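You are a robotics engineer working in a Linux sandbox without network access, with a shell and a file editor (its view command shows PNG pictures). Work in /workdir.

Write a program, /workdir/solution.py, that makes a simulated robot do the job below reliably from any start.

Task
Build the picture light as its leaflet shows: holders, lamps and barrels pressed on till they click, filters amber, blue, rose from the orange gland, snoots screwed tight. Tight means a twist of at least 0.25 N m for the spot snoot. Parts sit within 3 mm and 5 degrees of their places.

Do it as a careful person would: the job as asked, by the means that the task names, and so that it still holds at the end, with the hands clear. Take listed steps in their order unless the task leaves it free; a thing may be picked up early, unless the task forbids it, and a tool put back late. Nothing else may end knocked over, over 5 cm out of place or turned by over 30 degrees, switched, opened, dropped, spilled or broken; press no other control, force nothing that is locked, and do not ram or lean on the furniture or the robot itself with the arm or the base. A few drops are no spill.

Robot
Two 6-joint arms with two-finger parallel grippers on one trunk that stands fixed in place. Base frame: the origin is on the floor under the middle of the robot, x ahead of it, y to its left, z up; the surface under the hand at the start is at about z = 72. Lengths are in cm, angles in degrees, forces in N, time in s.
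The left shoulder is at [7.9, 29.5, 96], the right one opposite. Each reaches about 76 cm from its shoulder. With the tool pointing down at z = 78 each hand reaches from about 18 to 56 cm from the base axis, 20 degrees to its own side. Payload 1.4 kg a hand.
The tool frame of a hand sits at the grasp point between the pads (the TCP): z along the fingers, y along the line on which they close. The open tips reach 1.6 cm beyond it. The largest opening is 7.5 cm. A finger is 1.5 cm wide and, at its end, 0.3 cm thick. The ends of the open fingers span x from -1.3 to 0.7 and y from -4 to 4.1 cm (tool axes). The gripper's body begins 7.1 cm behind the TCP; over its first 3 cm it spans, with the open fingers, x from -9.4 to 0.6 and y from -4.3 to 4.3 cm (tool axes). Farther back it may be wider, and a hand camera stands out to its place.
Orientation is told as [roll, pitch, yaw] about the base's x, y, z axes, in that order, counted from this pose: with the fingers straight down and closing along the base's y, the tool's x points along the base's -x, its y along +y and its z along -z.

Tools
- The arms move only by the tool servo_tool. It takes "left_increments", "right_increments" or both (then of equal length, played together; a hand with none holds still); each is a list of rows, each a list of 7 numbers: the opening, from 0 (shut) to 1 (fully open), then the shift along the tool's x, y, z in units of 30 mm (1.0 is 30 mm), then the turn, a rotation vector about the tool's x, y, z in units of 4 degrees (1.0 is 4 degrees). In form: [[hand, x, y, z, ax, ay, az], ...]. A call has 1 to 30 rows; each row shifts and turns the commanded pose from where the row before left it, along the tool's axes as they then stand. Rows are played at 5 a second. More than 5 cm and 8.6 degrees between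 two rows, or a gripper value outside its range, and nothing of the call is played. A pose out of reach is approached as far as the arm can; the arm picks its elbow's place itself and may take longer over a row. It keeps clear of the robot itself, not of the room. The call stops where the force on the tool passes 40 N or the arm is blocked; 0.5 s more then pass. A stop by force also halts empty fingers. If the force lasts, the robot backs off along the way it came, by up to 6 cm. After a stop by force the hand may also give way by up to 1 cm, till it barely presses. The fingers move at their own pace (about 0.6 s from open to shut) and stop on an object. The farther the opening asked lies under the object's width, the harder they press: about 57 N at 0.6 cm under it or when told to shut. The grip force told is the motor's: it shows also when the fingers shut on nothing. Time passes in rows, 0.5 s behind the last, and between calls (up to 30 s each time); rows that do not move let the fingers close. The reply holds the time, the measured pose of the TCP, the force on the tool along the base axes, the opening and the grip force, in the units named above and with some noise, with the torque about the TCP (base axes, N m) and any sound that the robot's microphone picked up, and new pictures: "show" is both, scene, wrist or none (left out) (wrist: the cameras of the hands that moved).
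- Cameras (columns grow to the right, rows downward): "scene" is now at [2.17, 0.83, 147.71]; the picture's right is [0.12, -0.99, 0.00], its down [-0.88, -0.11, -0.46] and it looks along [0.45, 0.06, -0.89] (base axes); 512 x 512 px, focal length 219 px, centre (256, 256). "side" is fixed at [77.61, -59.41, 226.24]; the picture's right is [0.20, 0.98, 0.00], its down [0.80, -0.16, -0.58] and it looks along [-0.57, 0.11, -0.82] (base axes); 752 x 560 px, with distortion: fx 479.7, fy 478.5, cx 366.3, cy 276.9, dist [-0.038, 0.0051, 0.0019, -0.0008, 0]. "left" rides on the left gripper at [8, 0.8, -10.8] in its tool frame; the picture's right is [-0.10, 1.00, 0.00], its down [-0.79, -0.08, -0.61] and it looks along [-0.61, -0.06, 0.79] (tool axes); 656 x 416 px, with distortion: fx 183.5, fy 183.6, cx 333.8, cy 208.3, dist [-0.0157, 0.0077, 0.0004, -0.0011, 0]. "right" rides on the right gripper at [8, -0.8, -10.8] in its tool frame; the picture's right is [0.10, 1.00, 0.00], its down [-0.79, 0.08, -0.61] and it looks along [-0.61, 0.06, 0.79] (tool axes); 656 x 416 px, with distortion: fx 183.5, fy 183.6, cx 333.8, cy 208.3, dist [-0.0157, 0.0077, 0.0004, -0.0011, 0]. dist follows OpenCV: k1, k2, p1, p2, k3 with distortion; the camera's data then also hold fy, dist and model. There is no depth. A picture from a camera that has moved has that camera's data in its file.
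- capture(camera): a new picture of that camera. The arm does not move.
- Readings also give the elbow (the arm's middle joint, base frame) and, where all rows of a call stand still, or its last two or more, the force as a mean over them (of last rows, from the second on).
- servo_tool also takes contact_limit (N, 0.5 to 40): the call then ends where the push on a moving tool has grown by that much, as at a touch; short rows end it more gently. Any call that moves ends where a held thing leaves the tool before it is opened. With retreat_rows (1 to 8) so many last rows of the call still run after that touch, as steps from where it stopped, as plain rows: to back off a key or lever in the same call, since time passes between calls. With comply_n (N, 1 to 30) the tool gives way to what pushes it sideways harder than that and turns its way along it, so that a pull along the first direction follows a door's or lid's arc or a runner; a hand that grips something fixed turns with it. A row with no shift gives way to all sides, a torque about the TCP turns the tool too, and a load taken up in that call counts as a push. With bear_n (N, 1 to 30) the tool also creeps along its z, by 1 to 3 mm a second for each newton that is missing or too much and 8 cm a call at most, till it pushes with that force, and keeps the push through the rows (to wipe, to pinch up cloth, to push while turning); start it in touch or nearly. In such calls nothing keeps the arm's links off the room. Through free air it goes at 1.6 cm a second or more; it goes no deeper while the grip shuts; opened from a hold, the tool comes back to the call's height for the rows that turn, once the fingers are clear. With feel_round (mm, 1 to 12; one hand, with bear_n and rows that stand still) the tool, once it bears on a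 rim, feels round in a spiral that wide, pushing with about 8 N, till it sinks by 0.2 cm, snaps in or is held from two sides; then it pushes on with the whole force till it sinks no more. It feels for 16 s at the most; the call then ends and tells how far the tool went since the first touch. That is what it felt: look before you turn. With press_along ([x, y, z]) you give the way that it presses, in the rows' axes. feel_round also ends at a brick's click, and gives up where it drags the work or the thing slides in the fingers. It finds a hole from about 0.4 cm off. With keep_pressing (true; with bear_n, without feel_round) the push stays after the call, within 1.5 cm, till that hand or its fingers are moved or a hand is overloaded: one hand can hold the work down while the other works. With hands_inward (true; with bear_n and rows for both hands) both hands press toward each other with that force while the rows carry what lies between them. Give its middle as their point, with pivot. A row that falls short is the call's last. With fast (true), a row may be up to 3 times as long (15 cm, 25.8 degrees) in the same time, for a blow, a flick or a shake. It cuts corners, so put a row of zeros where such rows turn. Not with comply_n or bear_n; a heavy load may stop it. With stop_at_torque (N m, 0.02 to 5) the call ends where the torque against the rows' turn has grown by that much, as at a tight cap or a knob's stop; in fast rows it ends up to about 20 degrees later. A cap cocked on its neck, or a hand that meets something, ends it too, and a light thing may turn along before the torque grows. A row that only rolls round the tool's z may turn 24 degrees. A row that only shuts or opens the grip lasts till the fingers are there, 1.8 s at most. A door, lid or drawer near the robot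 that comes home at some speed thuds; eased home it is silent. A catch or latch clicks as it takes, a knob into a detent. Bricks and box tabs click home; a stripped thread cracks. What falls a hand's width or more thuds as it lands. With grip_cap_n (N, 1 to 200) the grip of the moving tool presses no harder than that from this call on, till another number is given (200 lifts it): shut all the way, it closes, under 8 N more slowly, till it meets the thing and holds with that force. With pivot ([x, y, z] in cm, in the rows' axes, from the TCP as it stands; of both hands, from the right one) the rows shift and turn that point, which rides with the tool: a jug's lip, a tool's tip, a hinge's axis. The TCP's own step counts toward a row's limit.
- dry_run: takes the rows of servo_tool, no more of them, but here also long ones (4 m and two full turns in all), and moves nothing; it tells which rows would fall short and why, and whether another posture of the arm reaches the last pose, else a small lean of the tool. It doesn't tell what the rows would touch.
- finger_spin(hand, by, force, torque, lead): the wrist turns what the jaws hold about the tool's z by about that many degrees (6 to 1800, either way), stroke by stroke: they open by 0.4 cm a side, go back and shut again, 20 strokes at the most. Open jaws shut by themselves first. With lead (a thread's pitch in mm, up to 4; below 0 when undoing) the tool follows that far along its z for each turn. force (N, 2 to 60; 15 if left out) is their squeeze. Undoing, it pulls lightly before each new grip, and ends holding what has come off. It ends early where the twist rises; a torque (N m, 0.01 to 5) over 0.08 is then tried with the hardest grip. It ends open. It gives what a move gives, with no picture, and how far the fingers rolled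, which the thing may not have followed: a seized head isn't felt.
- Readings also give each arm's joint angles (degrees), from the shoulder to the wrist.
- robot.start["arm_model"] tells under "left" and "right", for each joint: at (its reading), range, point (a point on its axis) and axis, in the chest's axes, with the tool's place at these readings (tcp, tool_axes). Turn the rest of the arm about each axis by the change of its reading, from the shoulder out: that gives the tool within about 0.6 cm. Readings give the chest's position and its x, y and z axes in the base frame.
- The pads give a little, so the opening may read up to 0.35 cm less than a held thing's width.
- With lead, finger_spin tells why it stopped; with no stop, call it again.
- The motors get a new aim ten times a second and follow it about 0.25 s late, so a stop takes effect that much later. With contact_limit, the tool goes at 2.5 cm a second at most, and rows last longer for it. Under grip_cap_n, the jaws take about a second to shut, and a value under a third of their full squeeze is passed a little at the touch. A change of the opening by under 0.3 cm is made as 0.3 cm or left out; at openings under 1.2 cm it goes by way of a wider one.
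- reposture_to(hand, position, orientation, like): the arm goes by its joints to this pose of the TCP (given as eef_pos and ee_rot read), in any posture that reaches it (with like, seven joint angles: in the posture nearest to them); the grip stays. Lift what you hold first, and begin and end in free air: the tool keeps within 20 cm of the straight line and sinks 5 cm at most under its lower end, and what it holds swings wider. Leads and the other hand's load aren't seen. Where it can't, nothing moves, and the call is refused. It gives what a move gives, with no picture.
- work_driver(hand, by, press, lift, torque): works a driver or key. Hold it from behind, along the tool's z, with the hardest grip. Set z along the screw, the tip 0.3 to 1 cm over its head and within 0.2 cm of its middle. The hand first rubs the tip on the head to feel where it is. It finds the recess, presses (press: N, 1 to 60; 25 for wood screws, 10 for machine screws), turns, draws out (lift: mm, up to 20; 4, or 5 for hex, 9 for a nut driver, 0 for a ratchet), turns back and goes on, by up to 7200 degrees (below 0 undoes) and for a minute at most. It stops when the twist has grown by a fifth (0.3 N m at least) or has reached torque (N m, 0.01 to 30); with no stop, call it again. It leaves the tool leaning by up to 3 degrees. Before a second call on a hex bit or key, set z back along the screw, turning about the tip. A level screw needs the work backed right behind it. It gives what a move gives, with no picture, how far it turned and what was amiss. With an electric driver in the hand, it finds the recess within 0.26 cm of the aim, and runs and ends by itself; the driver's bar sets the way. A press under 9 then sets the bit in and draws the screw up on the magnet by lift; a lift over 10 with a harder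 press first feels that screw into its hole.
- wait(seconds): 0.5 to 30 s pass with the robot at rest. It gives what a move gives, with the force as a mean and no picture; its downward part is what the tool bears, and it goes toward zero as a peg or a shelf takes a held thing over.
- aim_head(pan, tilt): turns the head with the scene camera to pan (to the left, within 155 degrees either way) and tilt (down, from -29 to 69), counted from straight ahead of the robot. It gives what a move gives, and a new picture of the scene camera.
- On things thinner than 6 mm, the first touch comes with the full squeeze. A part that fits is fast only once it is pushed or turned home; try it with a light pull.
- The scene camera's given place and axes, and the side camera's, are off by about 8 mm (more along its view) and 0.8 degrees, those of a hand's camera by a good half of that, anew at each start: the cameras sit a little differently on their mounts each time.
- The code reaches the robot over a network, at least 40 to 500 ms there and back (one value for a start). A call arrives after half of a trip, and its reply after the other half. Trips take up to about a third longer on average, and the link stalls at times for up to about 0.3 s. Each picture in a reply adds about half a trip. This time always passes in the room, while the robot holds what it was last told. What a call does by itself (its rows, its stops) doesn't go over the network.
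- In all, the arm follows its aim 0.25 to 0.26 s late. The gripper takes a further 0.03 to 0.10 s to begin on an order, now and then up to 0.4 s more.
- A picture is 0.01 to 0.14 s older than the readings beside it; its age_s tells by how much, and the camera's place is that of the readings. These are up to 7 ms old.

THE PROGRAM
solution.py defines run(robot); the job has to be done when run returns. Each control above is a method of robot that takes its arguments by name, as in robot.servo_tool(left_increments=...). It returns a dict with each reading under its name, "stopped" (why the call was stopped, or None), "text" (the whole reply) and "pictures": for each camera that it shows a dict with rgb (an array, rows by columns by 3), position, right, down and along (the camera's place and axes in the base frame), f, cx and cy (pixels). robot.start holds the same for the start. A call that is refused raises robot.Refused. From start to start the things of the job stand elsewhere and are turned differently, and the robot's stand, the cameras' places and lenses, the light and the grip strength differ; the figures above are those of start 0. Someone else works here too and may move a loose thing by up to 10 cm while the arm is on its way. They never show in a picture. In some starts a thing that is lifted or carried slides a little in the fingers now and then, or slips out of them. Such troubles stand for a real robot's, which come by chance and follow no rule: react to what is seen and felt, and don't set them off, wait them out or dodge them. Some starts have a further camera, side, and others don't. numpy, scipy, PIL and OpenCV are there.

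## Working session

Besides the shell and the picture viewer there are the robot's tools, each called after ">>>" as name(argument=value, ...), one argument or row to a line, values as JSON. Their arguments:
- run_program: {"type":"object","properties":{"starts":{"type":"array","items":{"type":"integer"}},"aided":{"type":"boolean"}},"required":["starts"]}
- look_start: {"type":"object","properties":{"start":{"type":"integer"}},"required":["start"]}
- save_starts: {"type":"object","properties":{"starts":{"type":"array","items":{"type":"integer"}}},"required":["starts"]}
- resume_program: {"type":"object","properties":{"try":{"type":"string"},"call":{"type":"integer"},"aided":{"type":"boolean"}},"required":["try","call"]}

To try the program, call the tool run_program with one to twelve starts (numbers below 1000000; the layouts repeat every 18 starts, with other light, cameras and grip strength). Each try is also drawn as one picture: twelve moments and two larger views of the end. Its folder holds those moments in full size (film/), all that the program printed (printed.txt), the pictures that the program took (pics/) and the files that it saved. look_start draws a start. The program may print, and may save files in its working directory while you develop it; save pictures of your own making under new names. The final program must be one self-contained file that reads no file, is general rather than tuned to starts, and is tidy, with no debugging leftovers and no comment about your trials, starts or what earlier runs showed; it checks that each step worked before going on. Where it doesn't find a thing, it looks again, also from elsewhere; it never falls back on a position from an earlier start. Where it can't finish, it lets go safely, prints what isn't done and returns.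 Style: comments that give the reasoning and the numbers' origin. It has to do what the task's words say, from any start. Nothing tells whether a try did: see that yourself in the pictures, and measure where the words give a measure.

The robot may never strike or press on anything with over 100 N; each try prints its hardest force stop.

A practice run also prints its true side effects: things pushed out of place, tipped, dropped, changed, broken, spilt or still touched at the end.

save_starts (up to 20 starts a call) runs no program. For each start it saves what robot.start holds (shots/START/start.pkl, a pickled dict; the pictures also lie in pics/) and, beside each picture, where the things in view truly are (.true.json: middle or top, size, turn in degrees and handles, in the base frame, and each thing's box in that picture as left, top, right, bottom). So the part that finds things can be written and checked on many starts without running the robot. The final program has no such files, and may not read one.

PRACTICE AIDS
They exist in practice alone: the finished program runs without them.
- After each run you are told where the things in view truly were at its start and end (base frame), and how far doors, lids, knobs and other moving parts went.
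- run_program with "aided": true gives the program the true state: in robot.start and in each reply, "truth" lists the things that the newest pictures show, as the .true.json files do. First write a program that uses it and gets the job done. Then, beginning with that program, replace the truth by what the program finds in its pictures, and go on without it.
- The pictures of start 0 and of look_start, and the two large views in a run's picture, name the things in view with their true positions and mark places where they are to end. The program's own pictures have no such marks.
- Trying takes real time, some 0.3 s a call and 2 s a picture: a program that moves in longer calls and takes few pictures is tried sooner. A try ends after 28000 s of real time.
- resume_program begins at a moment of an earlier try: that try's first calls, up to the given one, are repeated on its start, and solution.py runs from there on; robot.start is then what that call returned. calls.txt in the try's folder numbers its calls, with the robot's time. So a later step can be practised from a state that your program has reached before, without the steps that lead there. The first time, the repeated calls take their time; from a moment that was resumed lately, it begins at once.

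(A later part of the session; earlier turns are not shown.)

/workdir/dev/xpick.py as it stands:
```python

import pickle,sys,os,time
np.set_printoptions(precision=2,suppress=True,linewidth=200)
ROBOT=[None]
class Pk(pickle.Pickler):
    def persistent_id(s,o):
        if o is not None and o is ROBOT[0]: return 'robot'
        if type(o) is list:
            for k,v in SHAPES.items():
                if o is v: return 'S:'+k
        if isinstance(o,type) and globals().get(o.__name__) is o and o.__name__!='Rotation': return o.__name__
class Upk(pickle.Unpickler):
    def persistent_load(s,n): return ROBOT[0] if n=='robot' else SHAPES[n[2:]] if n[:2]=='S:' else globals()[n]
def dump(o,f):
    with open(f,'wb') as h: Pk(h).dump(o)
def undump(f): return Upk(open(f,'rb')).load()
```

>>> run_program(
  starts=[36,37,38,39,40,41,42,43,44],
  aided=true,
)

```text
start 36: the program ran to its end; ended at 188 s after 121 calls; force stops 0; side effects: none; picture: runs/033_start36/film.png
truly, at the start (base frame, cm): ceiling bar middle [34.9, 5.8, 74.5], turned -89.0 degrees; amber filter middle [19.8, 2.1, 73.9], turned -14.0 degrees; blue filter middle [21.2, -6.7, 73.9], turned 89.0 degrees; rose filter middle [45.9, 1.7, 73.9], turned -91.0 degrees; lamp holder middle [22.2, -23.4, 76.2], turned -104.0 degrees; spot lamp middle [47.1, 29.6, 75.0], turned 62.0 degrees; spot barrel middle [18.5, -14.5, 75.7], turned 82.0 degrees; spot snoot middle [19.5, 43.2, 75.0], turned 11.0 degrees; lamp holder middle [45.6, -9.6, 76.2], turned -64.0 degrees; spot lamp middle [25.7, 22.6, 75.0], turned 7.0 degrees; spot barrel middle [35.8, -20.1, 75.7], turned 172.0 degrees; spot snoot middle [46.1, 18.2, 75.0], turned 43.0 degrees; lamp holder middle [40.8, -38.0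, 73.9], turned 178.0 degrees; spot lamp middle [21.7, 16.5, 75.0], turned 169.0 degrees; spot barrel middle [46.1, -23.7, 75.7], turned -113.0 degrees; spot snoot middle [36.0, 36.7, 75.0], turned 105.0 degrees
truly, at the end (base frame, cm): ceiling bar middle [34.9, 5.8, 74.5], turned -89.0 degrees; amber filter middle [19.8, 2.1, 73.9], turned -14.0 degrees; blue filter middle [21.2, -6.7, 73.9], turned 89.0 degrees; rose filter middle [45.9, 1.7, 73.9], turned -91.0 degrees; lamp holder middle [22.2, -23.4, 76.2], turned -104.0 degrees; spot lamp middle [47.1, 29.6, 75.0], turned 62.0 degrees; spot barrel middle [18.5, -14.5, 75.7], turned 82.0 degrees; spot snoot middle [19.5, 43.2, 75.0], turned 11.0 degrees; lamp holder middle [45.6, -9.6, 76.2], turned -64.0 degrees; spot lamp middle [25.7, 22.6, 75.0], turned 7.0 degrees; spot barrel middle [35.8, -20.1, 75.7], turned 172.0 degrees; spot snoot middle [46.1, 18.2, 75.0], turned 43.0 degrees; lamp holder middle [40.8, -38.0, 73.9], turned 178.0 degrees; spot lamp middle [21.7, 16.5, 75.0], turned 169.0 degrees; spot barrel middle [46.1, -23.7, 75.7], turned -113.0 degrees; spot snoot middle [36.0, 36.7, 75.0], turned 105.0 degrees

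start 37: the program ran to its end; ended at 144 s after 105 calls; force stops 0; side effects: none; picture: runs/033_start37/film.png
truly, at the start (base frame, cm): ceiling bar middle [46.3, 7.6, 74.5], turned 95.0 degrees; amber filter middle [37.4, -14.3, 73.9], turned -2.0 degrees; blue filter middle [31.4, -2.6, 73.9], turned 70.0 degrees; rose filter middle [24.3, 5.0, 73.9], turned 133.0 degrees; lamp holder middle [28.7, -24.7, 76.2], turned -20.0 degrees; spot lamp middle [24.2, 20.2, 75.0], turned -142.0 degrees; spot barrel middle [28.7, -12.9, 75.7], turned 116.0 degrees; spot snoot middle [24.5, 37.9, 75.0], turned -171.0 degrees; lamp holder middle [47.2, -25.0, 76.2], turned -117.0 degrees; spot lamp middle [36.9, 25.9, 75.0], turned -144.0 degrees; spot barrel middle [48.6, -14.0, 75.7], turned 3.0 degrees; spot snoot middle [38.5, 40.5, 75.0], turned 180.0 degrees; lamp holder middle [46.2, -36.0, 76.2], turned 164.0 degrees; spot lamp middle [30.9, 45.7, 73.3], turned -180.0 degrees; spot barrel middle [35.9, 7.1, 75.7], turned 119.0 degrees; spot snoot middle [51.1, 40.7, 75.0], turned -45.0 degrees
truly, at the end (base frame, cm): ceiling bar middle [46.3, 7.6, 74.5], turned 95.0 degrees; amber filter middle [37.4, -14.3, 73.9], turned -2.0 degrees; blue filter middle [31.4, -2.6, 73.9], turned 70.0 degrees; rose filter middle [24.3, 5.0, 73.9], turned 133.0 degrees; lamp holder middle [28.7, -24.7, 76.2], turned -20.0 degrees; spot lamp middle [24.2, 20.2, 75.0], turned -142.0 degrees; spot barrel middle [28.7, -12.9, 75.7], turned 116.0 degrees; spot snoot middle [24.5, 37.9, 75.0], turned -171.0 degrees; lamp holder middle [47.2, -25.0, 76.2], turned -117.0 degrees; spot lamp middle [36.9, 25.9, 75.0], turned -144.0 degrees; spot barrel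 middle [48.6, -14.0, 75.7], turned 3.0 degrees; spot snoot middle [38.5, 40.5, 75.0], turned 180.0 degrees; lamp holder middle [46.2, -36.0, 76.2], turned 164.0 degrees; spot lamp middle [30.9, 45.7, 73.3], turned -180.0 degrees; spot barrel middle [35.9, 7.1, 75.7], turned 119.0 degrees; spot snoot middle [51.1, 40.7, 75.0], turned -45.0 degrees

start 38: the program ran to its end; ended at 149 s after 100 calls; force stops 0; side effects: none; picture: runs/033_start38/film.png
truly, at the start (base frame, cm): ceiling bar middle [49.2, -1.8, 74.5], turned -92.0 degrees; amber filter middle [39.7, -5.0, 73.9], turned -83.0 degrees; blue filter middle [34.6, -14.9, 73.9], turned 1.0 degrees; rose filter middle [40.6, 8.2, 73.9], turned 99.0 degrees; lamp holder middle [36.6, -44.4, 74.4], turned 134.0 degrees; spot lamp middle [59.4, 14.1, 75.0], turned -118.0 degrees; spot barrel middle [32.8, -23.3, 75.7], turned 161.0 degrees; spot snoot middle [35.1, 35.5, 75.0], turned 80.0 degrees; lamp holder middle [46.0, -45.7, 73.9], turned 178.0 degrees; spot lamp middle [38.7, 15.2, 75.0], turned -124.0 degrees; spot barrel middle [46.0, -28.1, 75.7], turned -92.0 degrees; spot snoot middle [46.4, 31.4, 75.0], turned 168.0 degrees; lamp holder middle [60.8, -18.1, 76.2], turned -19.0 degrees; spot lamp middle [60.9, 1.3, 75.0], turned 122.0 degrees; spot barrel middle [58.4, -29.2, 75.7], turned -121.0 degrees; spot snoot middle [54.9, 33.8, 75.0], turned 169.0 degrees
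truly, at the end (base frame, cm): ceiling bar middle [49.2, -1.8, 74.5], turned -92.0 degrees; amber filter middle [39.7, -5.0, 73.9], turned -83.0 degrees; blue filter middle [34.6, -14.9, 73.9], turned 1.0 degrees; rose filter middle [40.6, 8.2, 73.9], turned 99.0 degrees; lamp holder middle [36.6, -44.4, 74.4], turned 134.0 degrees; spot lamp middle [59.4, 14.1, 75.0], turned -118.0 degrees; spot barrel middle [32.8, -23.3, 75.7], turned 161.0 degrees; spot snoot middle [35.1, 35.5, 75.0], turned 80.0 degrees; lamp holder middle [46.0, -45.7, 73.9], turned 178.0 degrees; spot lamp middle [38.7, 15.2, 75.0], turned -124.0 degrees; spot barrel middle [46.0, -28.1, 75.7], turned -92.0 degrees; spot snoot middle [46.4, 31.4, 75.0], turned 168.0 degrees; lamp holder middle [60.8, -18.1, 76.2], turned -19.0 degrees; spot lamp middle [60.9, 1.3, 75.0], turned 122.0 degrees; spot barrel middle [58.4, -29.2, 75.7], turned -121.0 degrees; spot snoot middle [54.9, 33.8, 75.0], turned 169.0 degrees

start 39: the program ran to its end; ended at 231 s after 144 calls; force stops 0; side effects: none; picture: runs/033_start39/film.png
truly, at the start (base frame, cm): ceiling bar middle [50.0, 1.0, 74.5], turned -91.0 degrees; amber filter middle [37.9, -1.8, 73.9], turned 17.0 degrees; blue filter middle [60.7, -14.2, 73.9], turned 167.0 degrees; rose filter middle [39.8, 16.3, 73.9], turned -142.0 degrees; lamp holder middle [39.0, -18.2, 76.2], turned -12.0 degrees; spot lamp middle [51.0, 21.5, 74.5], turned 21.0 degrees; spot barrel middle [37.1, 5.4, 75.7], turned -11.0 degrees; spot snoot middle [37.8, 37.1, 75.0], turned -169.0 degrees; lamp holder middle [42.1, -26.9, 75.1], turned 6.0 degrees; spot lamp middle [32.5, 13.2, 75.0], turned 18.0 degrees; spot barrel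 middle [46.2, -21.0, 75.7], turned 88.0 degrees; spot snoot middle [50.4, 41.4, 74.6], turned 87.0 degrees; lamp holder middle [60.8, -44.9, 74.6], turned -84.0 degrees; spot lamp middle [62.8, 14.5, 75.0], turned -168.0 degrees; spot barrel middle [54.6, -24.9, 75.7], turned -118.0 degrees; spot snoot middle [59.1, 35.1, 75.0], turned -66.0 degrees
truly, at the end (base frame, cm): ceiling bar middle [50.0, 1.0, 74.5], turned -91.0 degrees; amber filter middle [37.9, -1.8, 73.9], turned 17.0 degrees; blue filter middle [60.7, -14.2, 73.9], turned 167.0 degrees; rose filter middle [39.8, 16.3, 73.9], turned -142.0 degrees; lamp holder middle [39.0, -18.2, 76.2], turned -12.0 degrees; spot lamp middle [51.0, 21.5, 74.5], turned 21.0 degrees; spot barrel middle [37.1, 5.4, 75.7], turned -11.0 degrees; spot snoot middle [37.8, 37.1, 75.0], turned -169.0 degrees; lamp holder middle [42.1, -26.9, 75.1], turned 6.0 degrees; spot lamp middle [32.5, 13.2, 75.0], turned 18.0 degrees; spot barrel middle [46.2, -21.0, 75.7], turned 88.0 degrees; spot snoot middle [50.4, 41.4, 74.6], turned 87.0 degrees; lamp holder middle [60.8, -44.9, 74.6], turned -84.0 degrees; spot lamp middle [62.8, 14.5, 75.0], turned -168.0 degrees; spot barrel middle [54.6, -24.9, 75.7], turned -118.0 degrees; spot snoot middle [59.1, 35.1, 75.0], turned -66.0 degrees

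start 40: the program ran to its end; ended at 190 s after 98 calls; force stops 0; side effects: none; picture: runs/033_start40/film.png
truly, at the start (base frame, cm): ceiling bar middle [45.2, 6.3, 74.5], turned -89.0 degrees; amber filter middle [56.2, 19.9, 73.9], turned -113.0 degrees; blue filter middle [32.2, -12.3, 73.9], turned 166.0 degrees; rose filter middle [31.8, 3.0, 73.9], turned 58.0 degrees; lamp holder middle [33.7, -29.3, 76.3], turned -89.0 degrees; spot lamp middle [30.9, 24.3, 75.0], turned -36.0 degrees; spot barrel middle [29.3, -22.0, 75.7], turned 117.0 degrees; spot snoot middle [28.5, 45.9, 74.6], turned -27.0 degrees; lamp holder middle [48.1, -21.4, 76.2], turned 113.0 degrees; spot lamp middle [55.8, 7.8, 75.0], turned 34.0 degrees; spot barrel middle [57.2, -19.4, 75.7], turned 38.0 degrees; spot snoot middle [42.1, 39.8, 75.0], turned -179.0 degrees; lamp holder middle [40.8, -19.3, 76.2], turned 88.0 degrees; spot lamp middle [41.2, 26.9, 74.5], turned -170.0 degrees; spot barrel middle [54.6, -11.2, 75.7], turned 48.0 degrees; spot snoot middle [53.4, 42.1, 75.0], turned -24.0 degrees
truly, at the end (base frame, cm): ceiling bar middle [45.2, 6.3, 74.5], turned -89.0 degrees; amber filter middle [56.2, 19.9, 73.9], turned -113.0 degrees; blue filter middle [32.2, -12.3, 73.9], turned 166.0 degrees; rose filter middle [31.8, 3.0, 73.9], turned 58.0 degrees; lamp holder middle [33.7, -29.3, 76.3], turned -89.0 degrees; spot lamp middle [30.9, 24.3, 75.0], turned -36.0 degrees; spot barrel middle [29.3, -22.0, 75.7], turned 117.0 degrees; spot snoot middle [28.5, 45.9, 74.6], turned -27.0 degrees; lamp holder middle [48.1, -21.4, 76.2], turned 113.0 degrees; spot lamp middle [55.8, 7.8, 75.0], turned 34.0 degrees; spot barrel middle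 [57.2, -19.4, 75.7], turned 38.0 degrees; spot snoot middle [42.1, 39.8, 75.0], turned -179.0 degrees; lamp holder middle [40.8, -19.3, 76.2], turned 88.0 degrees; spot lamp middle [41.2, 26.9, 74.5], turned -170.0 degrees; spot barrel middle [54.6, -11.2, 75.7], turned 48.0 degrees; spot snoot middle [53.4, 42.1, 75.0], turned -24.0 degrees

start 41: the program ran to its end; ended at 143 s after 100 calls; force stops 0; side effects: none; picture: runs/033_start41/film.png
truly, at the start (base frame, cm): ceiling bar middle [43.7, 0.4, 74.5], turned -93.0 degrees; amber filter middle [33.0, 4.7, 73.9], turned 34.0 degrees; blue filter middle [35.4, 14.9, 73.9], turned 102.0 degrees; rose filter middle [31.7, -16.8, 73.9], turned -95.0 degrees; lamp holder middle [32.0, -3.4, 76.2], turned 66.0 degrees; spot lamp middle [48.9, 33.4, 75.0], turned 76.0 degrees; spot barrel middle [38.6, -24.1, 75.7], turned -7.0 degrees; spot snoot middle [41.2, 40.7, 74.7], turned -128.0 degrees; lamp holder middle [39.4, -34.9, 76.3], turned -93.0 degrees; spot lamp middle [56.6, 21.0, 75.0], turned 28.0 degrees; spot barrel middle [28.9, -45.3, 74.4], turned -3.0 degrees; spot snoot middle [56.0, 34.6, 75.0], turned 166.0 degrees; lamp holder middle [55.0, -17.9, 76.2], turned 66.0 degrees; spot lamp middle [34.8, 21.3, 75.0], turned 95.0 degrees; spot barrel middle [51.4, -30.0, 75.7], turned -159.0 degrees; spot snoot middle [54.5, 9.9, 75.0], turned 149.0 degrees
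truly, at the end (base frame, cm): ceiling bar middle [43.7, 0.4, 74.5], turned -93.0 degrees; amber filter middle [33.0, 4.7, 73.9], turned 34.0 degrees; blue filter middle [35.4, 14.9, 73.9], turned 102.0 degrees; rose filter middle [31.7, -16.8, 73.9], turned -95.0 degrees; lamp holder middle [32.0, -3.4, 76.2], turned 66.0 degrees; spot lamp middle [48.9, 33.4, 75.0], turned 76.0 degrees; spot barrel middle [38.6, -24.1, 75.7], turned -7.0 degrees; spot snoot middle [41.2, 40.7, 74.7], turned -128.0 degrees; lamp holder middle [39.4, -34.9, 76.3], turned -93.0 degrees; spot lamp middle [56.6, 21.0, 75.0], turned 28.0 degrees; spot barrel middle [28.9, -45.3, 74.4], turned -3.0 degrees; spot snoot middle [56.0, 34.6, 75.0], turned 166.0 degrees; lamp holder middle [55.0, -17.9, 76.2], turned 66.0 degrees; spot lamp middle [34.8, 21.3, 75.0], turned 95.0 degrees; spot barrel middle [51.4, -30.0, 75.7], turned -159.0 degrees; spot snoot middle [54.5, 9.9, 75.0], turned 149.0 degrees

start 42: the program ran to its end; ended at 190 s after 120 calls; force stops 0; side effects: none; picture: runs/033_start42/film.png
truly, at the start (base frame, cm): ceiling bar middle [52.4, 0.2, 74.5], turned -90.0 degrees; amber filter middle [61.6, 0.6, 73.9], turned 171.0 degrees; blue filter middle [38.5, 10.0, 73.9], turned -108.0 degrees; rose filter middle [39.2, 29.7, 73.9], turned 13.0 degrees; lamp holder middle [40.3, -35.1, 76.3], turned -90.0 degrees; spot lamp middle [45.3, 19.2, 75.0], turned -11.0 degrees; spot barrel middle [40.4, -22.0, 75.7], turned 150.0 degrees; spot snoot middle [40.4, 40.2, 74.8], turned 71.0 degrees; lamp holder middle [49.4, -44.1, 73.9], turned -172.0 degrees; spot lamp middle [40.5, -0.7, 75.0], turned 15.0 degrees; spot barrel middle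 [49.9, -26.2, 75.7], turned -90.0 degrees; spot snoot middle [50.0, 33.8, 75.0], turned 180.0 degrees; lamp holder middle [65.5, -42.7, 74.3], turned -131.0 degrees; spot lamp middle [64.4, 18.2, 75.0], turned 33.0 degrees; spot barrel middle [37.4, -13.8, 75.7], turned 104.0 degrees; spot snoot middle [60.6, 36.0, 75.0], turned -140.0 degrees
truly, at the end (base frame, cm): ceiling bar middle [52.4, 0.2, 74.5], turned -90.0 degrees; amber filter middle [61.6, 0.6, 73.9], turned 171.0 degrees; blue filter middle [38.5, 10.0, 73.9], turned -108.0 degrees; rose filter middle [39.2, 29.7, 73.9], turned 13.0 degrees; lamp holder middle [40.3, -35.1, 76.3], turned -90.0 degrees; spot lamp middle [45.3, 19.2, 75.0], turned -11.0 degrees; spot barrel middle [40.4, -22.0, 75.7], turned 150.0 degrees; spot snoot middle [40.4, 40.2, 74.8], turned 71.0 degrees; lamp holder middle [49.4, -44.1, 73.9], turned -172.0 degrees; spot lamp middle [40.5, -0.7, 75.0], turned 15.0 degrees; spot barrel middle [49.9, -26.2, 75.7], turned -90.0 degrees; spot snoot middle [50.0, 33.8, 75.0], turned 180.0 degrees; lamp holder middle [65.5, -42.7, 74.3], turned -131.0 degrees; spot lamp middle [64.4, 18.2, 75.0], turned 33.0 degrees; spot barrel middle [37.4, -13.8, 75.7], turned 104.0 degrees; spot snoot middle [60.6, 36.0, 75.0], turned -140.0 degrees

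start 43: the program ran to its end; ended at 205 s after 120 calls; force stops 0; side effects: none; picture: runs/033_start43/film.png
truly, at the start (base frame, cm): ceiling bar middle [51.0, 5.9, 74.5], turned -90.0 degrees; amber filter middle [52.2, -20.2, 73.9], turned 117.0 degrees; blue filter middle [61.0, -12.8, 73.9], turned 77.0 degrees; rose filter middle [34.4, 5.8, 73.9], turned -33.0 degrees; lamp holder middle [43.5, -38.3, 73.9], turned -7.0 degrees; spot lamp middle [42.5, -1.5, 75.0], turned 112.0 degrees; spot barrel middle [41.2, -15.2, 75.7], turned 28.0 degrees; spot snoot middle [34.7, 24.1, 75.0], turned -101.0 degrees; lamp holder middle [39.9, -23.4, 76.2], turned -20.0 degrees; spot lamp middle [63.2, 29.1, 75.0], turned -93.0 degrees; spot barrel middle [58.6, 3.0, 75.7], turned -88.0 degrees; spot snoot middle [44.0, 43.8, 75.0], turned -109.0 degrees; lamp holder middle [64.7, -38.9, 73.9], turned -97.0 degrees; spot lamp middle [42.0, 23.7, 75.0], turned -57.0 degrees; spot barrel middle [63.3, -22.5, 75.7], turned 78.0 degrees; spot snoot middle [62.3, 37.7, 75.0], turned -176.0 degrees
truly, at the end (base frame, cm): ceiling bar middle [51.0, 5.9, 74.5], turned -90.0 degrees; amber filter middle [52.2, -20.2, 73.9], turned 117.0 degrees; blue filter middle [61.0, -12.8, 73.9], turned 77.0 degrees; rose filter middle [34.4, 5.8, 73.9], turned -33.0 degrees; lamp holder middle [43.5, -38.3, 73.9], turned -7.0 degrees; spot lamp middle [42.5, -1.5, 75.0], turned 112.0 degrees; spot barrel middle [41.2, -15.2, 75.7], turned 28.0 degrees; spot snoot middle [34.7, 24.1, 75.0], turned -101.0 degrees; lamp holder middle [39.9, -23.4, 76.2], turned -20.0 degrees; spot lamp middle [63.2, 29.1, 75.0], turned -93.0 degrees; spot barrel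 middle [58.6, 3.0, 75.7], turned -88.0 degrees; spot snoot middle [44.0, 43.8, 75.0], turned -109.0 degrees; lamp holder middle [64.7, -38.9, 73.9], turned -97.0 degrees; spot lamp middle [42.0, 23.7, 75.0], turned -57.0 degrees; spot barrel middle [63.3, -22.5, 75.7], turned 78.0 degrees; spot snoot middle [62.3, 37.7, 75.0], turned -176.0 degrees

start 44: the program ran to its end; ended at 182 s after 120 calls; force stops 0; side effects: none; picture: runs/033_start44/film.png
truly, at the start (base frame, cm): ceiling bar middle [36.0, 10.9, 74.5], turned -90.0 degrees; amber filter middle [19.8, 14.0, 73.9], turned -179.0 degrees; blue filter middle [35.3, -11.9, 73.9], turned 178.0 degrees; rose filter middle [44.6, 21.8, 73.9], turned -157.0 degrees; lamp holder middle [19.8, -7.2, 76.2], turned 106.0 degrees; spot lamp middle [20.9, 24.0, 75.0], turned 12.0 degrees; spot barrel middle [45.1, 7.4, 75.7], turned 151.0 degrees; spot snoot middle [20.5, 47.1, 75.0], turned 131.0 degrees; lamp holder middle [45.0, -15.5, 76.2], turned -110.0 degrees; spot lamp middle [33.5, 36.0, 75.1], turned -90.0 degrees; spot barrel middle [42.6, -31.8, 75.2], turned 82.0 degrees; spot snoot middle [32.4, 51.3, 74.6], turned -31.0 degrees; lamp holder middle [48.6, -24.2, 76.2], turned 180.0 degrees; spot lamp middle [28.1, 31.6, 74.5], turned -175.0 degrees; spot barrel middle [44.0, -2.9, 75.7], turned -100.0 degrees; spot snoot middle [47.4, 43.3, 75.0], turned 128.0 degrees
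truly, at the end (base frame, cm): ceiling bar middle [36.0, 10.9, 74.5], turned -90.0 degrees; amber filter middle [19.8, 14.0, 73.9], turned -179.0 degrees; blue filter middle [35.3, -11.9, 73.9], turned 178.0 degrees; rose filter middle [44.6, 21.8, 73.9], turned -157.0 degrees; lamp holder middle [19.8, -7.2, 76.2], turned 106.0 degrees; spot lamp middle [20.9, 24.0, 75.0], turned 12.0 degrees; spot barrel middle [45.1, 7.4, 75.7], turned 151.0 degrees; spot snoot middle [20.5, 47.1, 75.0], turned 131.0 degrees; lamp holder middle [45.0, -15.5, 76.2], turned -110.0 degrees; spot lamp middle [33.5, 36.0, 75.1], turned -90.0 degrees; spot barrel middle [42.6, -31.8, 75.2], turned 82.0 degrees; spot snoot middle [32.4, 51.3, 74.6], turned -31.0 degrees; lamp holder middle [48.6, -24.2, 76.2], turned 180.0 degrees; spot lamp middle [28.1, 31.6, 74.5], turned -175.0 degrees; spot barrel middle [44.0, -2.9, 75.7], turned -100.0 degrees; spot snoot middle [47.4, 43.3, 75.0], turned 128.0 degrees
```

```bash
cd /workdir; for r in runs/033*; do echo $r; grep -v "standing?\|neighbour\|CHECK" $r/out.txt | cut -c1-200; done
```

```text
runs/033_start36
[80 85s] gland [0.55 0.16]
[91 129s] lying? [ 40.79 -37.86  72.  ] 0.81 holder 0.67 ('holder', np.float64(68.0))
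[102 151s] lying? [19.91 43.34 73.2 ] 0.76 snoot 0.85 ('snoot', np.float64(0.0))
[112 172s] lying? [25.95 22.81 73.2 ] 0.72 lamp 0.77 ('lamp', np.float64(4.0))
[121 188s] lying? [46.01  1.74 73.2 ] 0.7 rose 0.67 ('rose', np.float64(12.0))
[121 188s] RESULT lamp t0 e0.4 dt0 | holder t68 e0.3 dt-0 | lamp t0 e0.1 dt4 | rose t0 e0.4 dt12 MISSING []
[121 188s] real 510 cpu 110
runs/033_start37
[80 87s] gland [0.03 0.5 ]
[89 128s] lying? [37.52 26.44 73.2 ] 0.75 lamp 0.83 ('lamp', np.float64(0.0))
[105 144s] lying? [31.27 46.18 72.  ] 0.59 lamp 0.61 ('lamp', np.float64(68.0))
[105 144s] RESULT lamp t0 e0.4 dt0 | lamp t68 e0.4 dt0 MISSING []
[105 144s] real 363 cpu 63
runs/033_start38
[80 88s] gland [0.6  0.19]
[91 132s] lying? [ 44.17 -46.24  72.  ] 0.79 holder 0.73 ('holder', np.float64(68.0))
[100 149s] lying? [ 34.71 -44.74  72.  ] 0.77 holder 0.73 ('holder', np.float64(82.0))
[100 149s] RESULT holder t68 e0.3 dt-0 | holder t84 e0.4 dt-2 MISSING []
[100 149s] real 413 cpu 78
runs/033_start39
[80 91s] gland [0.48 0.12]
[91 136s] lying? [ 42.36 -26.71  73.2 ] 0.87 holder 0.89 ('holder', np.float64(67.0))
[102 160s] lying? [50.04 41.75 72.  ] 0.87 snoot 0.79 ('snoot', np.float64(21.0))
[113 183s] lying? [ 61.24 -44.4   72.  ] 0.84 holder 0.76 ('holder', np.float64(92.0))
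[124 206s] lying? [50.7  21.61 73.2 ] 0.63 lamp 0.61 ('lamp', np.float64(68.0))
[135 221s] lying? [ 69.91 -41.52  72.  ] 0.41 lamp 0.41 ('lamp', np.float64(68.0))
[144 231s] lying? [ 69.94 -41.52  72.  ] 0.41 lamp 0.42 ('lamp', np.float64(68.0))
[144 231s] RESULT holder t68 e0.2 dt-1 | snoot t19 e0.1 dt2 | holder t92 e0.2 dt0 | lamp t68 e0.1 dt0 MISSING ['lamp']
[144 231s] real 552 cpu 128
runs/033_start40
[80 122s] gland [0.66 0.2 ]
[89 166s] lying? [42.58 25.6  73.2 ] 0.65 lamp 0.65 ('lamp', np.float64(68.0))
[98 189s] lying? [30.4  44.97 72.  ] 0.58 snoot 0.76 ('snoot', np.float64(20.0))
[98 189s] RESULT lamp t68 e0.0 dt0 | snoot t19 e0.1 dt1 MISSING []
[98 189s] real 408 cpu 70
runs/033_start41
[80 85s] gland [0.59 0.18]
[89 124s] lying? [41.4  40.41 72.  ] 0.85 snoot 0.81 ('snoot', np.float64(6.0))
[100 143s] lying? [ 28.63 -45.34  72.  ] 0.78 barrel 0.8 ('barrel', np.float64(90.0))
[100 143s] RESULT snoot t22 e0.4 dt-16 | barrel t90 e0.1 dt-0 MISSING []
[100 143s] real 353 cpu 62
runs/033_start42
[80 88s] gland [0.57 0.17]
[89 128s] lying? [42.21 38.53 72.  ] 0.85 snoot 0.85 ('snoot', np.float64(25.0))
[100 149s] lying? [ 64.01 -45.4   72.  ] 0.75 holder 0.69 ('holder', np.float64(80.0))
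[109 169s] lying? [ 47.64 -46.03  72.  ] 0.72 holder 0.56 ('lamp', np.float64(66.0))
[120 190s] lying? [46.15 17.35 73.2 ] 0.67 lamp 0.72 ('lamp', np.float64(2.0))
[120 190s] RESULT lamp t0 e0.5 dt0 | snoot t24 e0.1 dt1 | holder t83 e0.2 dt-3 | WRONG lamp t68 e1.2 dt-2 | lamp t0 e0.2 dt2 MISSING ['holder']
[120 190s] real 530 cpu 124
runs/033_start43
[80 104s] gland [0.56 0.18]
[91 148s] lying? [ 66.46 -36.63  72.  ] 0.83 holder 0.82 ('holder', np.float64(68.0))
[100 166s] lying? [ 45.28 -36.78  72.  ] 0.77 holder 0.63 ('holder', np.float64(68.0))
[109 184s] lying? [42.79 -0.19 73.2 ] 0.68 lamp 0.75 ('lamp', np.float64(0.0))
[120 204s] lying? [41.28 25.07 73.2 ] 0.64 lamp 0.74 ('lamp', np.float64(0.0))
[120 204s] RESULT holder t68 e0.1 dt0 | holder t68 e0.2 dt0 | lamp t0 e0.4 dt0 MISSING ['lamp']
[120 204s] real 499 cpu 102
runs/033_start44
[80 84s] gland [0.59 0.06]
[91 127s] lying? [ 41.77 -32.04  72.  ] 0.9 barrel 0.92 ('barrel', np.float64(21.0))
[102 148s] lying? [32.35 50.96 72.  ] 0.84 snoot 0.77 ('snoot', np.float64(5.0))
[111 167s] lying? [44.19 21.44 73.2 ] 0.74 rose 0.76 ('rose', np.float64(0.0))
[120 181s] lying? [27.85 31.29 73.2 ] 0.69 lamp 0.59 ('lamp', np.float64(68.0))
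[120 181s] RESULT barrel t21 e0.2 dt-0 | snoot t19 e0.4 dt-14 | lamp t68 e0.0 dt0 MISSING []
[120 181s] real 489 cpu 102
```

```bash
cd /workdir; ls; ls dev dev/src; wc -l dev/src/*; cat dev/mk.sh
```

```text
__pycache__
dev
pics
runs
shots
solution.py
start0
dev:
alltruth.pkl
alltruth.py
ba.pkl
ba.py
cloud.npy
det.py
edges_all.pkl
fake0.py
fitarm.py
free_all.pkl
geo1.pkl
geo1.py
hist.py
kin.py
lagfit.py
lay.py
lay2.py
lib.py
m.png
m2.png
main_survey.py
mk.sh
mont.py
off.py
old
ortho.py
scenes0.png
scenes1.png
sfm.py
shapes_fit.py
src
stiff.py
t21.py
t22.py
t23.py
t24.py
t25.py
t26.py
t27.py
t30.py
t31.py
tagm.py
tracks.pkl
xbase.py
xdo.py
xpick.py

dev/src:
00_head.py
10_kin.py
20_solids.py
25_shapes.py
27_hand.py
30_view.py
32_fit.py
40_arm.py
45_motion.py
48_travel.py
50_calib.py
55_bench.py
60_plan.py
70_handling.py
75_mount.py
80_survey.py
82_find.py
   11 dev/src/00_head.py
  139 dev/src/10_kin.py
  137 dev/src/20_solids.py
   40 dev/src/25_shapes.py
   40 dev/src/27_hand.py
  158 dev/src/30_view.py
   55 dev/src/32_fit.py
   62 dev/src/40_arm.py
  134 dev/src/45_motion.py
   86 dev/src/48_travel.py
  134 dev/src/50_calib.py
   67 dev/src/55_bench.py
  174 dev/src/60_plan.py
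  128 dev/src/70_handling.py
  208 dev/src/75_mount.py
   47 dev/src/80_survey.py
  166 dev/src/82_find.py
 1786 total
#!/bin/bash
(cat /workdir/dev/src/*.py /workdir/dev/xpick.py /workdir/dev/xbase.py; cat) > /workdir/solution.py
python3 -m pyflakes /workdir/solution.py 2>/dev/null | grep -i undefined; python3 -m py_compile /workdir/solution.py
```

```bash
cd /workdir/dev/src; cat 00_head.py 10_kin.py 20_solids.py
```

```text
"""Build the three-spot picture light with two soft arms and their hand cameras."""
from collections import namedtuple
from functools import cached_property
from itertools import islice, permutations

import cv2
import numpy as np
from scipy.signal import fftconvolve
from scipy.spatial import ConvexHull
from scipy.spatial.transform import Rotation


# ---------------------------------------------------------------------------
# Poses and arm kinematics (cm and degrees; a pose is a 4 x 4 matrix)
# ---------------------------------------------------------------------------

X, Y, Z = np.eye(3)
FINGERS_DOWN = np.diag([-1.0, 1.0, -1.0])


def turn(axis, degrees):
    """Rotation matrix (or a stack of them) about the axis numbered 0, 1 or 2."""
    angle = np.radians(degrees)
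    i, j = (axis + 1) % 3, (axis + 2) % 3
    matrix = np.zeros(np.shape(angle) + (3, 3))
    matrix[..., axis, axis] = 1
    matrix[..., i, i] = matrix[..., j, j] = np.cos(angle)
    matrix[..., j, i] = np.sin(angle)
    matrix[..., i, j] = -np.sin(angle)
    return matrix


def from_vector(degrees):
    return Rotation.from_rotvec(np.radians(degrees)).as_matrix()


def to_vector(matrix):
    return np.degrees(Rotation.from_matrix(matrix).as_rotvec())


def pose(place=(0, 0, 0), rotation=np.eye(3)):
    place, rotation = np.asarray(place, float), np.asarray(rotation, float)
    result = np.zeros(np.broadcast_shapes(place.shape[:-1], rotation.shape[:-2]) + (4, 4))
    result[..., :3, :3], result[..., :3, 3], result[..., 3, 3] = rotation, place, 1
    return result


def inverse(frame):
    back = np.swapaxes(frame[..., :3, :3], -1, -2)
    return pose(-(back @ frame[..., :3, 3:])[..., 0], back)


def apply(frame, points):
    return points @ np.swapaxes(frame[..., :3, :3], -1, -2) + frame[..., None, :3, 3]


def shifted(frame, shift):
    return pose(shift) @ frame


def nudged(frame, step):
    """The frame moved by step[:3] and turned about its own origin by step[3:]."""
    return pose(frame[:3, 3] + step[:3], from_vector(step[3:]) @ frame[:3, :3])


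def between(first, last, share):
    rotation = from_vector(share * to_vector(last[:3, :3] @ first[:3, :3].T))
    return pose(first[:3, 3] + share * (last[:3, 3] - first[:3, 3]), rotation @ first[:3, :3])


def unit(vectors):
    return vectors / np.maximum(np.linalg.norm(vectors, axis=-1, keepdims=True), 1e-9)


def lattice(reach, step):
    """Level points round the origin, on a square grid."""
    steps = np.arange(-round(reach / step), round(reach / step) + 1) * step
    return np.stack(np.meshgrid(steps, steps, [0], indexing="ij"), -1).reshape(-1, 3)


def wrapped(angle, period=360.0):
    return (angle + period / 2) % period - period / 2


def heading(vector):
    return np.degrees(np.arctan2(vector[..., 1], vector[..., 0]))


def angle_between(first, second):
    return np.degrees(np.arccos(np.clip(np.sum(unit(first) * unit(second), -1), -1, 1)))


# The links, read from robot.start["arm_model"] with the upper arm upright and the
# fingers down. Joints are counted alike on both arms: swing, shoulder, elbow, wrist
# pitch, wrist tilt, roll; the three pitch joints as the robot reads them.
LINKS = np.array([[0, 0, 0], [2, 0, 0], [0, 0, 26.4], [24.5, 0, 6], [0, 0, -7.4], [0, 0, 0]])
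JOINT_AXES = (2, 1, 1, 1, 0, 2)
JOINT_ZERO = np.array([0, 0, 90, 90, 0, 0])
TOOL_IN_WRIST = np.array([-4.4, 0, -16.63])
# The joints' ranges less 5 degrees for the errors of the readings. The elbow stays 22
# degrees short of straight, where the robot's own solver begins to cut poses short.
JOINT_LOW = np.array([-100, -30, 36, -83, -70, -112])
JOINT_HIGH = np.array([100, 110, 168, 83, 70, 112])


def joint_frames(base, joints):
    """The frames of the six joints and of the tool; joints may be a stack."""
    frame, frames = base, []
    for k, (link, axis) in enumerate(zip(LINKS, JOINT_AXES)):
        frame = frame @ pose(link, turn(axis, joints[..., k] - JOINT_ZERO[k]))
        frames.append(frame)
    return frames + [frame @ pose(TOOL_IN_WRIST, FINGERS_DOWN)]


def forward(base, joints):
    return joint_frames(base, np.asarray(joints, float))[-1]


def backward(base, tool):
    """Closed-form inverse kinematics, elbow up; out of reach, the elbow comes out straight."""
    tool = inverse(base) @ tool
    wrist_axes = tool[..., :3, :3] @ FINGERS_DOWN
    wrist = tool[..., :3, 3] - wrist_axes @ TOOL_IN_WRIST
    swing = heading(wrist)
    local = turn(2, -swing) @ wrist_axes
    pitch = np.arctan2(local[..., 0, 2], local[..., 2, 2])
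    tilt = -np.arcsin(np.clip(local[..., 1, 2], -1, 1))
    roll = np.arctan2(local[..., 1, 0], local[..., 1, 1])
    out = np.hypot(wrist[..., 0], wrist[..., 1]) - LINKS[1, 0] - LINKS[4, 2] * np.sin(pitch)
    up = wrist[..., 2] - LINKS[4, 2] * np.cos(pitch)
    upper, fore = LINKS[2, 2], np.linalg.norm(LINKS[3])
    bend = np.arccos(np.clip((out**2 + up**2 - upper**2 - fore**2) / (2 * upper * fore), -1, 1))
    shoulder = np.arctan2(out, up) - np.arctan2(fore * np.sin(bend), upper + fore * np.cos(bend))
    elbow = bend + np.arctan2(LINKS[3, 2], LINKS[3, 0])
    rest = np.degrees([shoulder, elbow, np.pi + pitch - shoulder - elbow, tilt, roll])
    return np.stack([swing, *rest], -1)


def joint_room(joints):
    """Degrees left to the nearest end of a joint's range (negative: out of reach)."""
    return np.minimum(joints - JOINT_LOW, JOINT_HIGH - joints).min(-1)


def jacobian(base, joints, point):
    """Shift of a point on the hand (cm) and turn of the hand (degrees) per joint degree."""
    frames = joint_frames(base, joints)
    axes = np.array([frame[:3, axis] for frame, axis in zip(frames, JOINT_AXES)])
    levers = point - np.array([frame[:3, 3] for frame in frames[:6]])
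    return np.vstack([np.radians(np.cross(axes, levers)).T, axes.T])


# ---------------------------------------------------------------------------
# Solid models: they say what a camera should see and what a hand would hit
# ---------------------------------------------------------------------------

(UNKNOWN, HAND, WOOD, RACK, TABLE, BLACK, WHITE, GREY, METAL, HOLE, LED, GLAND,
 AMBER, BLUE, ROSE, DULL, MAT) = range(17)


class Solid:
    """A convex solid round the given corners, less any convex holes."""

    def __init__(self, corners, side, top=None, holes=()):
        self.corners, self.holes = np.asarray(corners, float), list(holes)
        hull = ConvexHull(self.corners)
        _, first, face = np.unique(hull.equations.round(5) + 0.0, axis=0,
                                   return_index=True, return_inverse=True)
        self.normals, self.offsets = hull.equations[first, :3], hull.equations[first, 3]
        self.paints = np.where(self.normals[:, 2] > 0.999, side if top is None else top, side)
        self.side = side
        ends, faces = [], []
        for i, neighbours in enumerate(hull.neighbors):
            for j in neighbours[(neighbours > i) & (face[neighbours] != face[i])]:
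                ends.append(np.intersect1d(hull.simplices[i], hull.simplices[j]))
                faces.append((face[i], face[j]))
        self.edge_ends, self.edge_faces = self.corners[np.array(ends)], np.array(faces)
        low, high = self.corners.min(0), self.corners.max(0)
        self.rims = [np.clip(hole.edge_ends[np.all(beyond, 1)], low, high) for hole in self.holes
                     for beyond in (hole.edge_ends[:, :, 2] > high[2], hole.edge_ends[:, :, 2] < low[2])]
        self.middle = (low + high) / 2
        self.radius = np.linalg.norm(self.corners - self.middle, axis=1).max()

    def crossing(self, eye, rays):
        """Where rays from the eye enter and leave the solid, and the face they enter by."""
        slope = rays @ self.normals.T
        reach = -(self.normals @ eye + self.offsets) / np.where(np.abs(slope) < 1e-9, 1e-9, slope)
        entering = np.where(slope < -1e-9, reach, -np.inf)
        return entering.max(1), np.where(slope >= -1e-9, reach, np.inf).min(1), entering.argmax(1)

    def hit(self, eye, rays):
        near, far, face = self.crossing(eye, rays)
        paint = self.paints[face]
        for hole in self.holes:
            start, end, _ = hole.crossing(eye, rays)
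            inside = (start <= near) & (near < end)
            near, paint = np.where(inside, end, near), np.where(inside, hole.side, paint)
        return np.where((near < far) & (near > 0), near, np.inf), paint

    def distance(self, points):
        """A lower bound of the distance from the solid (negative inside)."""
        return (points @ self.normals.T + self.offsets).max(-1)

    def edges(self, eye):
        """The ends of the edges that may show from the eye."""
        facing = (self.normals @ eye + self.offsets > 0)[self.edge_faces]
        paints = self.paints[self.edge_faces]
        shown = (facing[:, 0] != facing[:, 1]) | (facing[:, 0] & (paints[:, 0] != paints[:, 1]))
        flat = np.abs(self.edge_ends[:, 0, 2] - self.edge_ends[:, 1, 2]) < 1e-6
        return np.concatenate([self.edge_ends[shown | (facing.any(1) & flat)], *self.rims])


def block(length, width, low, high, side, top=None, holes=(), at=(0, 0)):
    corners = [(at[0] + x * length / 2, at[1] + y * width / 2, z)
               for x in (-1, 1) for y in (-1, 1) for z in (low, high)]
    return Solid(corners, side, top, holes)


def drum(rings, side, top=None, holes=(), sides=24):
    """A solid of revolution through rings of (diameter, height)."""
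    angles = np.arange(sides) * 2 * np.pi / sides
    # The polygon's sides and corners lie equally far inside and outside the circle.
    scale = 1 / (1 + np.cos(np.pi / sides))
    corners = [(diameter * scale * np.cos(a), diameter * scale * np.sin(a), z)
               for diameter, z in rings for a in angles]
    return Solid(corners, side, top, holes)


def cylinder(diameter, low, high, side, top=None, holes=()):
    return drum([(diameter, low), (diameter, high)], side, top, holes)


class Thing:
    """A kind of thing at a pose; a part's origin is the middle of its underside."""

    def __init__(self, kind, frame, solids=None):
        self.kind, self.frame = kind, frame
        self.solids = SHAPES[kind] if solids is None else solids
        self.corners = np.concatenate([solid.corners for solid in self.solids])

    def at(self, frame):
        return Thing(self.kind, frame, self.solids)

    @property
    def middle(self):
        return (self.frame @ np.r_[(self.corners.min(0) + self.corners.max(0)) / 2, 1])[:3]

    def distance(self, points):
        local = (points - self.frame[:3, 3]) @ self.frame[:3, :3]
        return np.min([solid.distance(local) for solid in self.solids], 0)


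def clearance(points, things, radii=0.0, enough=3.0):
    """The room that each set of points (or balls) has from the things, up to `enough`."""
    flat, radii = points.reshape(-1, 3), np.broadcast_to(radii, points.shape[:-1]).ravel()
    room = np.full(len(flat), float(enough))
    span = enough + radii.max(initial=0)
    low, high = flat.min(0, initial=np.inf) - span, flat.max(0, initial=-np.inf) + span
    for thing in things:
        corners = apply(thing.frame, thing.corners)
        if np.any(corners.min(0) > high) or np.any(corners.max(0) < low):
            continue
        outside = np.maximum(corners.min(0) - flat, flat - corners.max(0)).max(1)
        near = np.flatnonzero(outside - radii < room)
        if len(near):
            distance = np.maximum(thing.distance(flat[near]), outside[near])
            room[near] = np.minimum(room[near], distance - radii[near])
    return room.reshape(points.shape[:-1]).min(-1)


def cast(eye, rays, things):
    """Distance, paint and number of the thing that each unit ray meets first."""
    depth = np.full(len(rays), np.inf)
    paint, owner = np.full(len(rays), UNKNOWN), np.full(len(rays), -1)
    for number, thing in enumerate(things):
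        axes = thing.frame[:3, :3]
        own_eye, own_rays = (eye - thing.frame[:3, 3]) @ axes, rays @ axes
        for solid in thing.solids:
            towards = solid.middle - own_eye
            aimed = np.flatnonzero(towards @ towards - np.maximum(own_rays @ towards, 0)**2
                                   < solid.radius**2)
            if len(aimed):
                near, colour = solid.hit(own_eye, own_rays[aimed])
                closer = near < depth[aimed]
                chosen = aimed[closer]
                depth[chosen], paint[chosen], owner[chosen] = near[closer], colour[closer], number
    return depth, paint, owner
```

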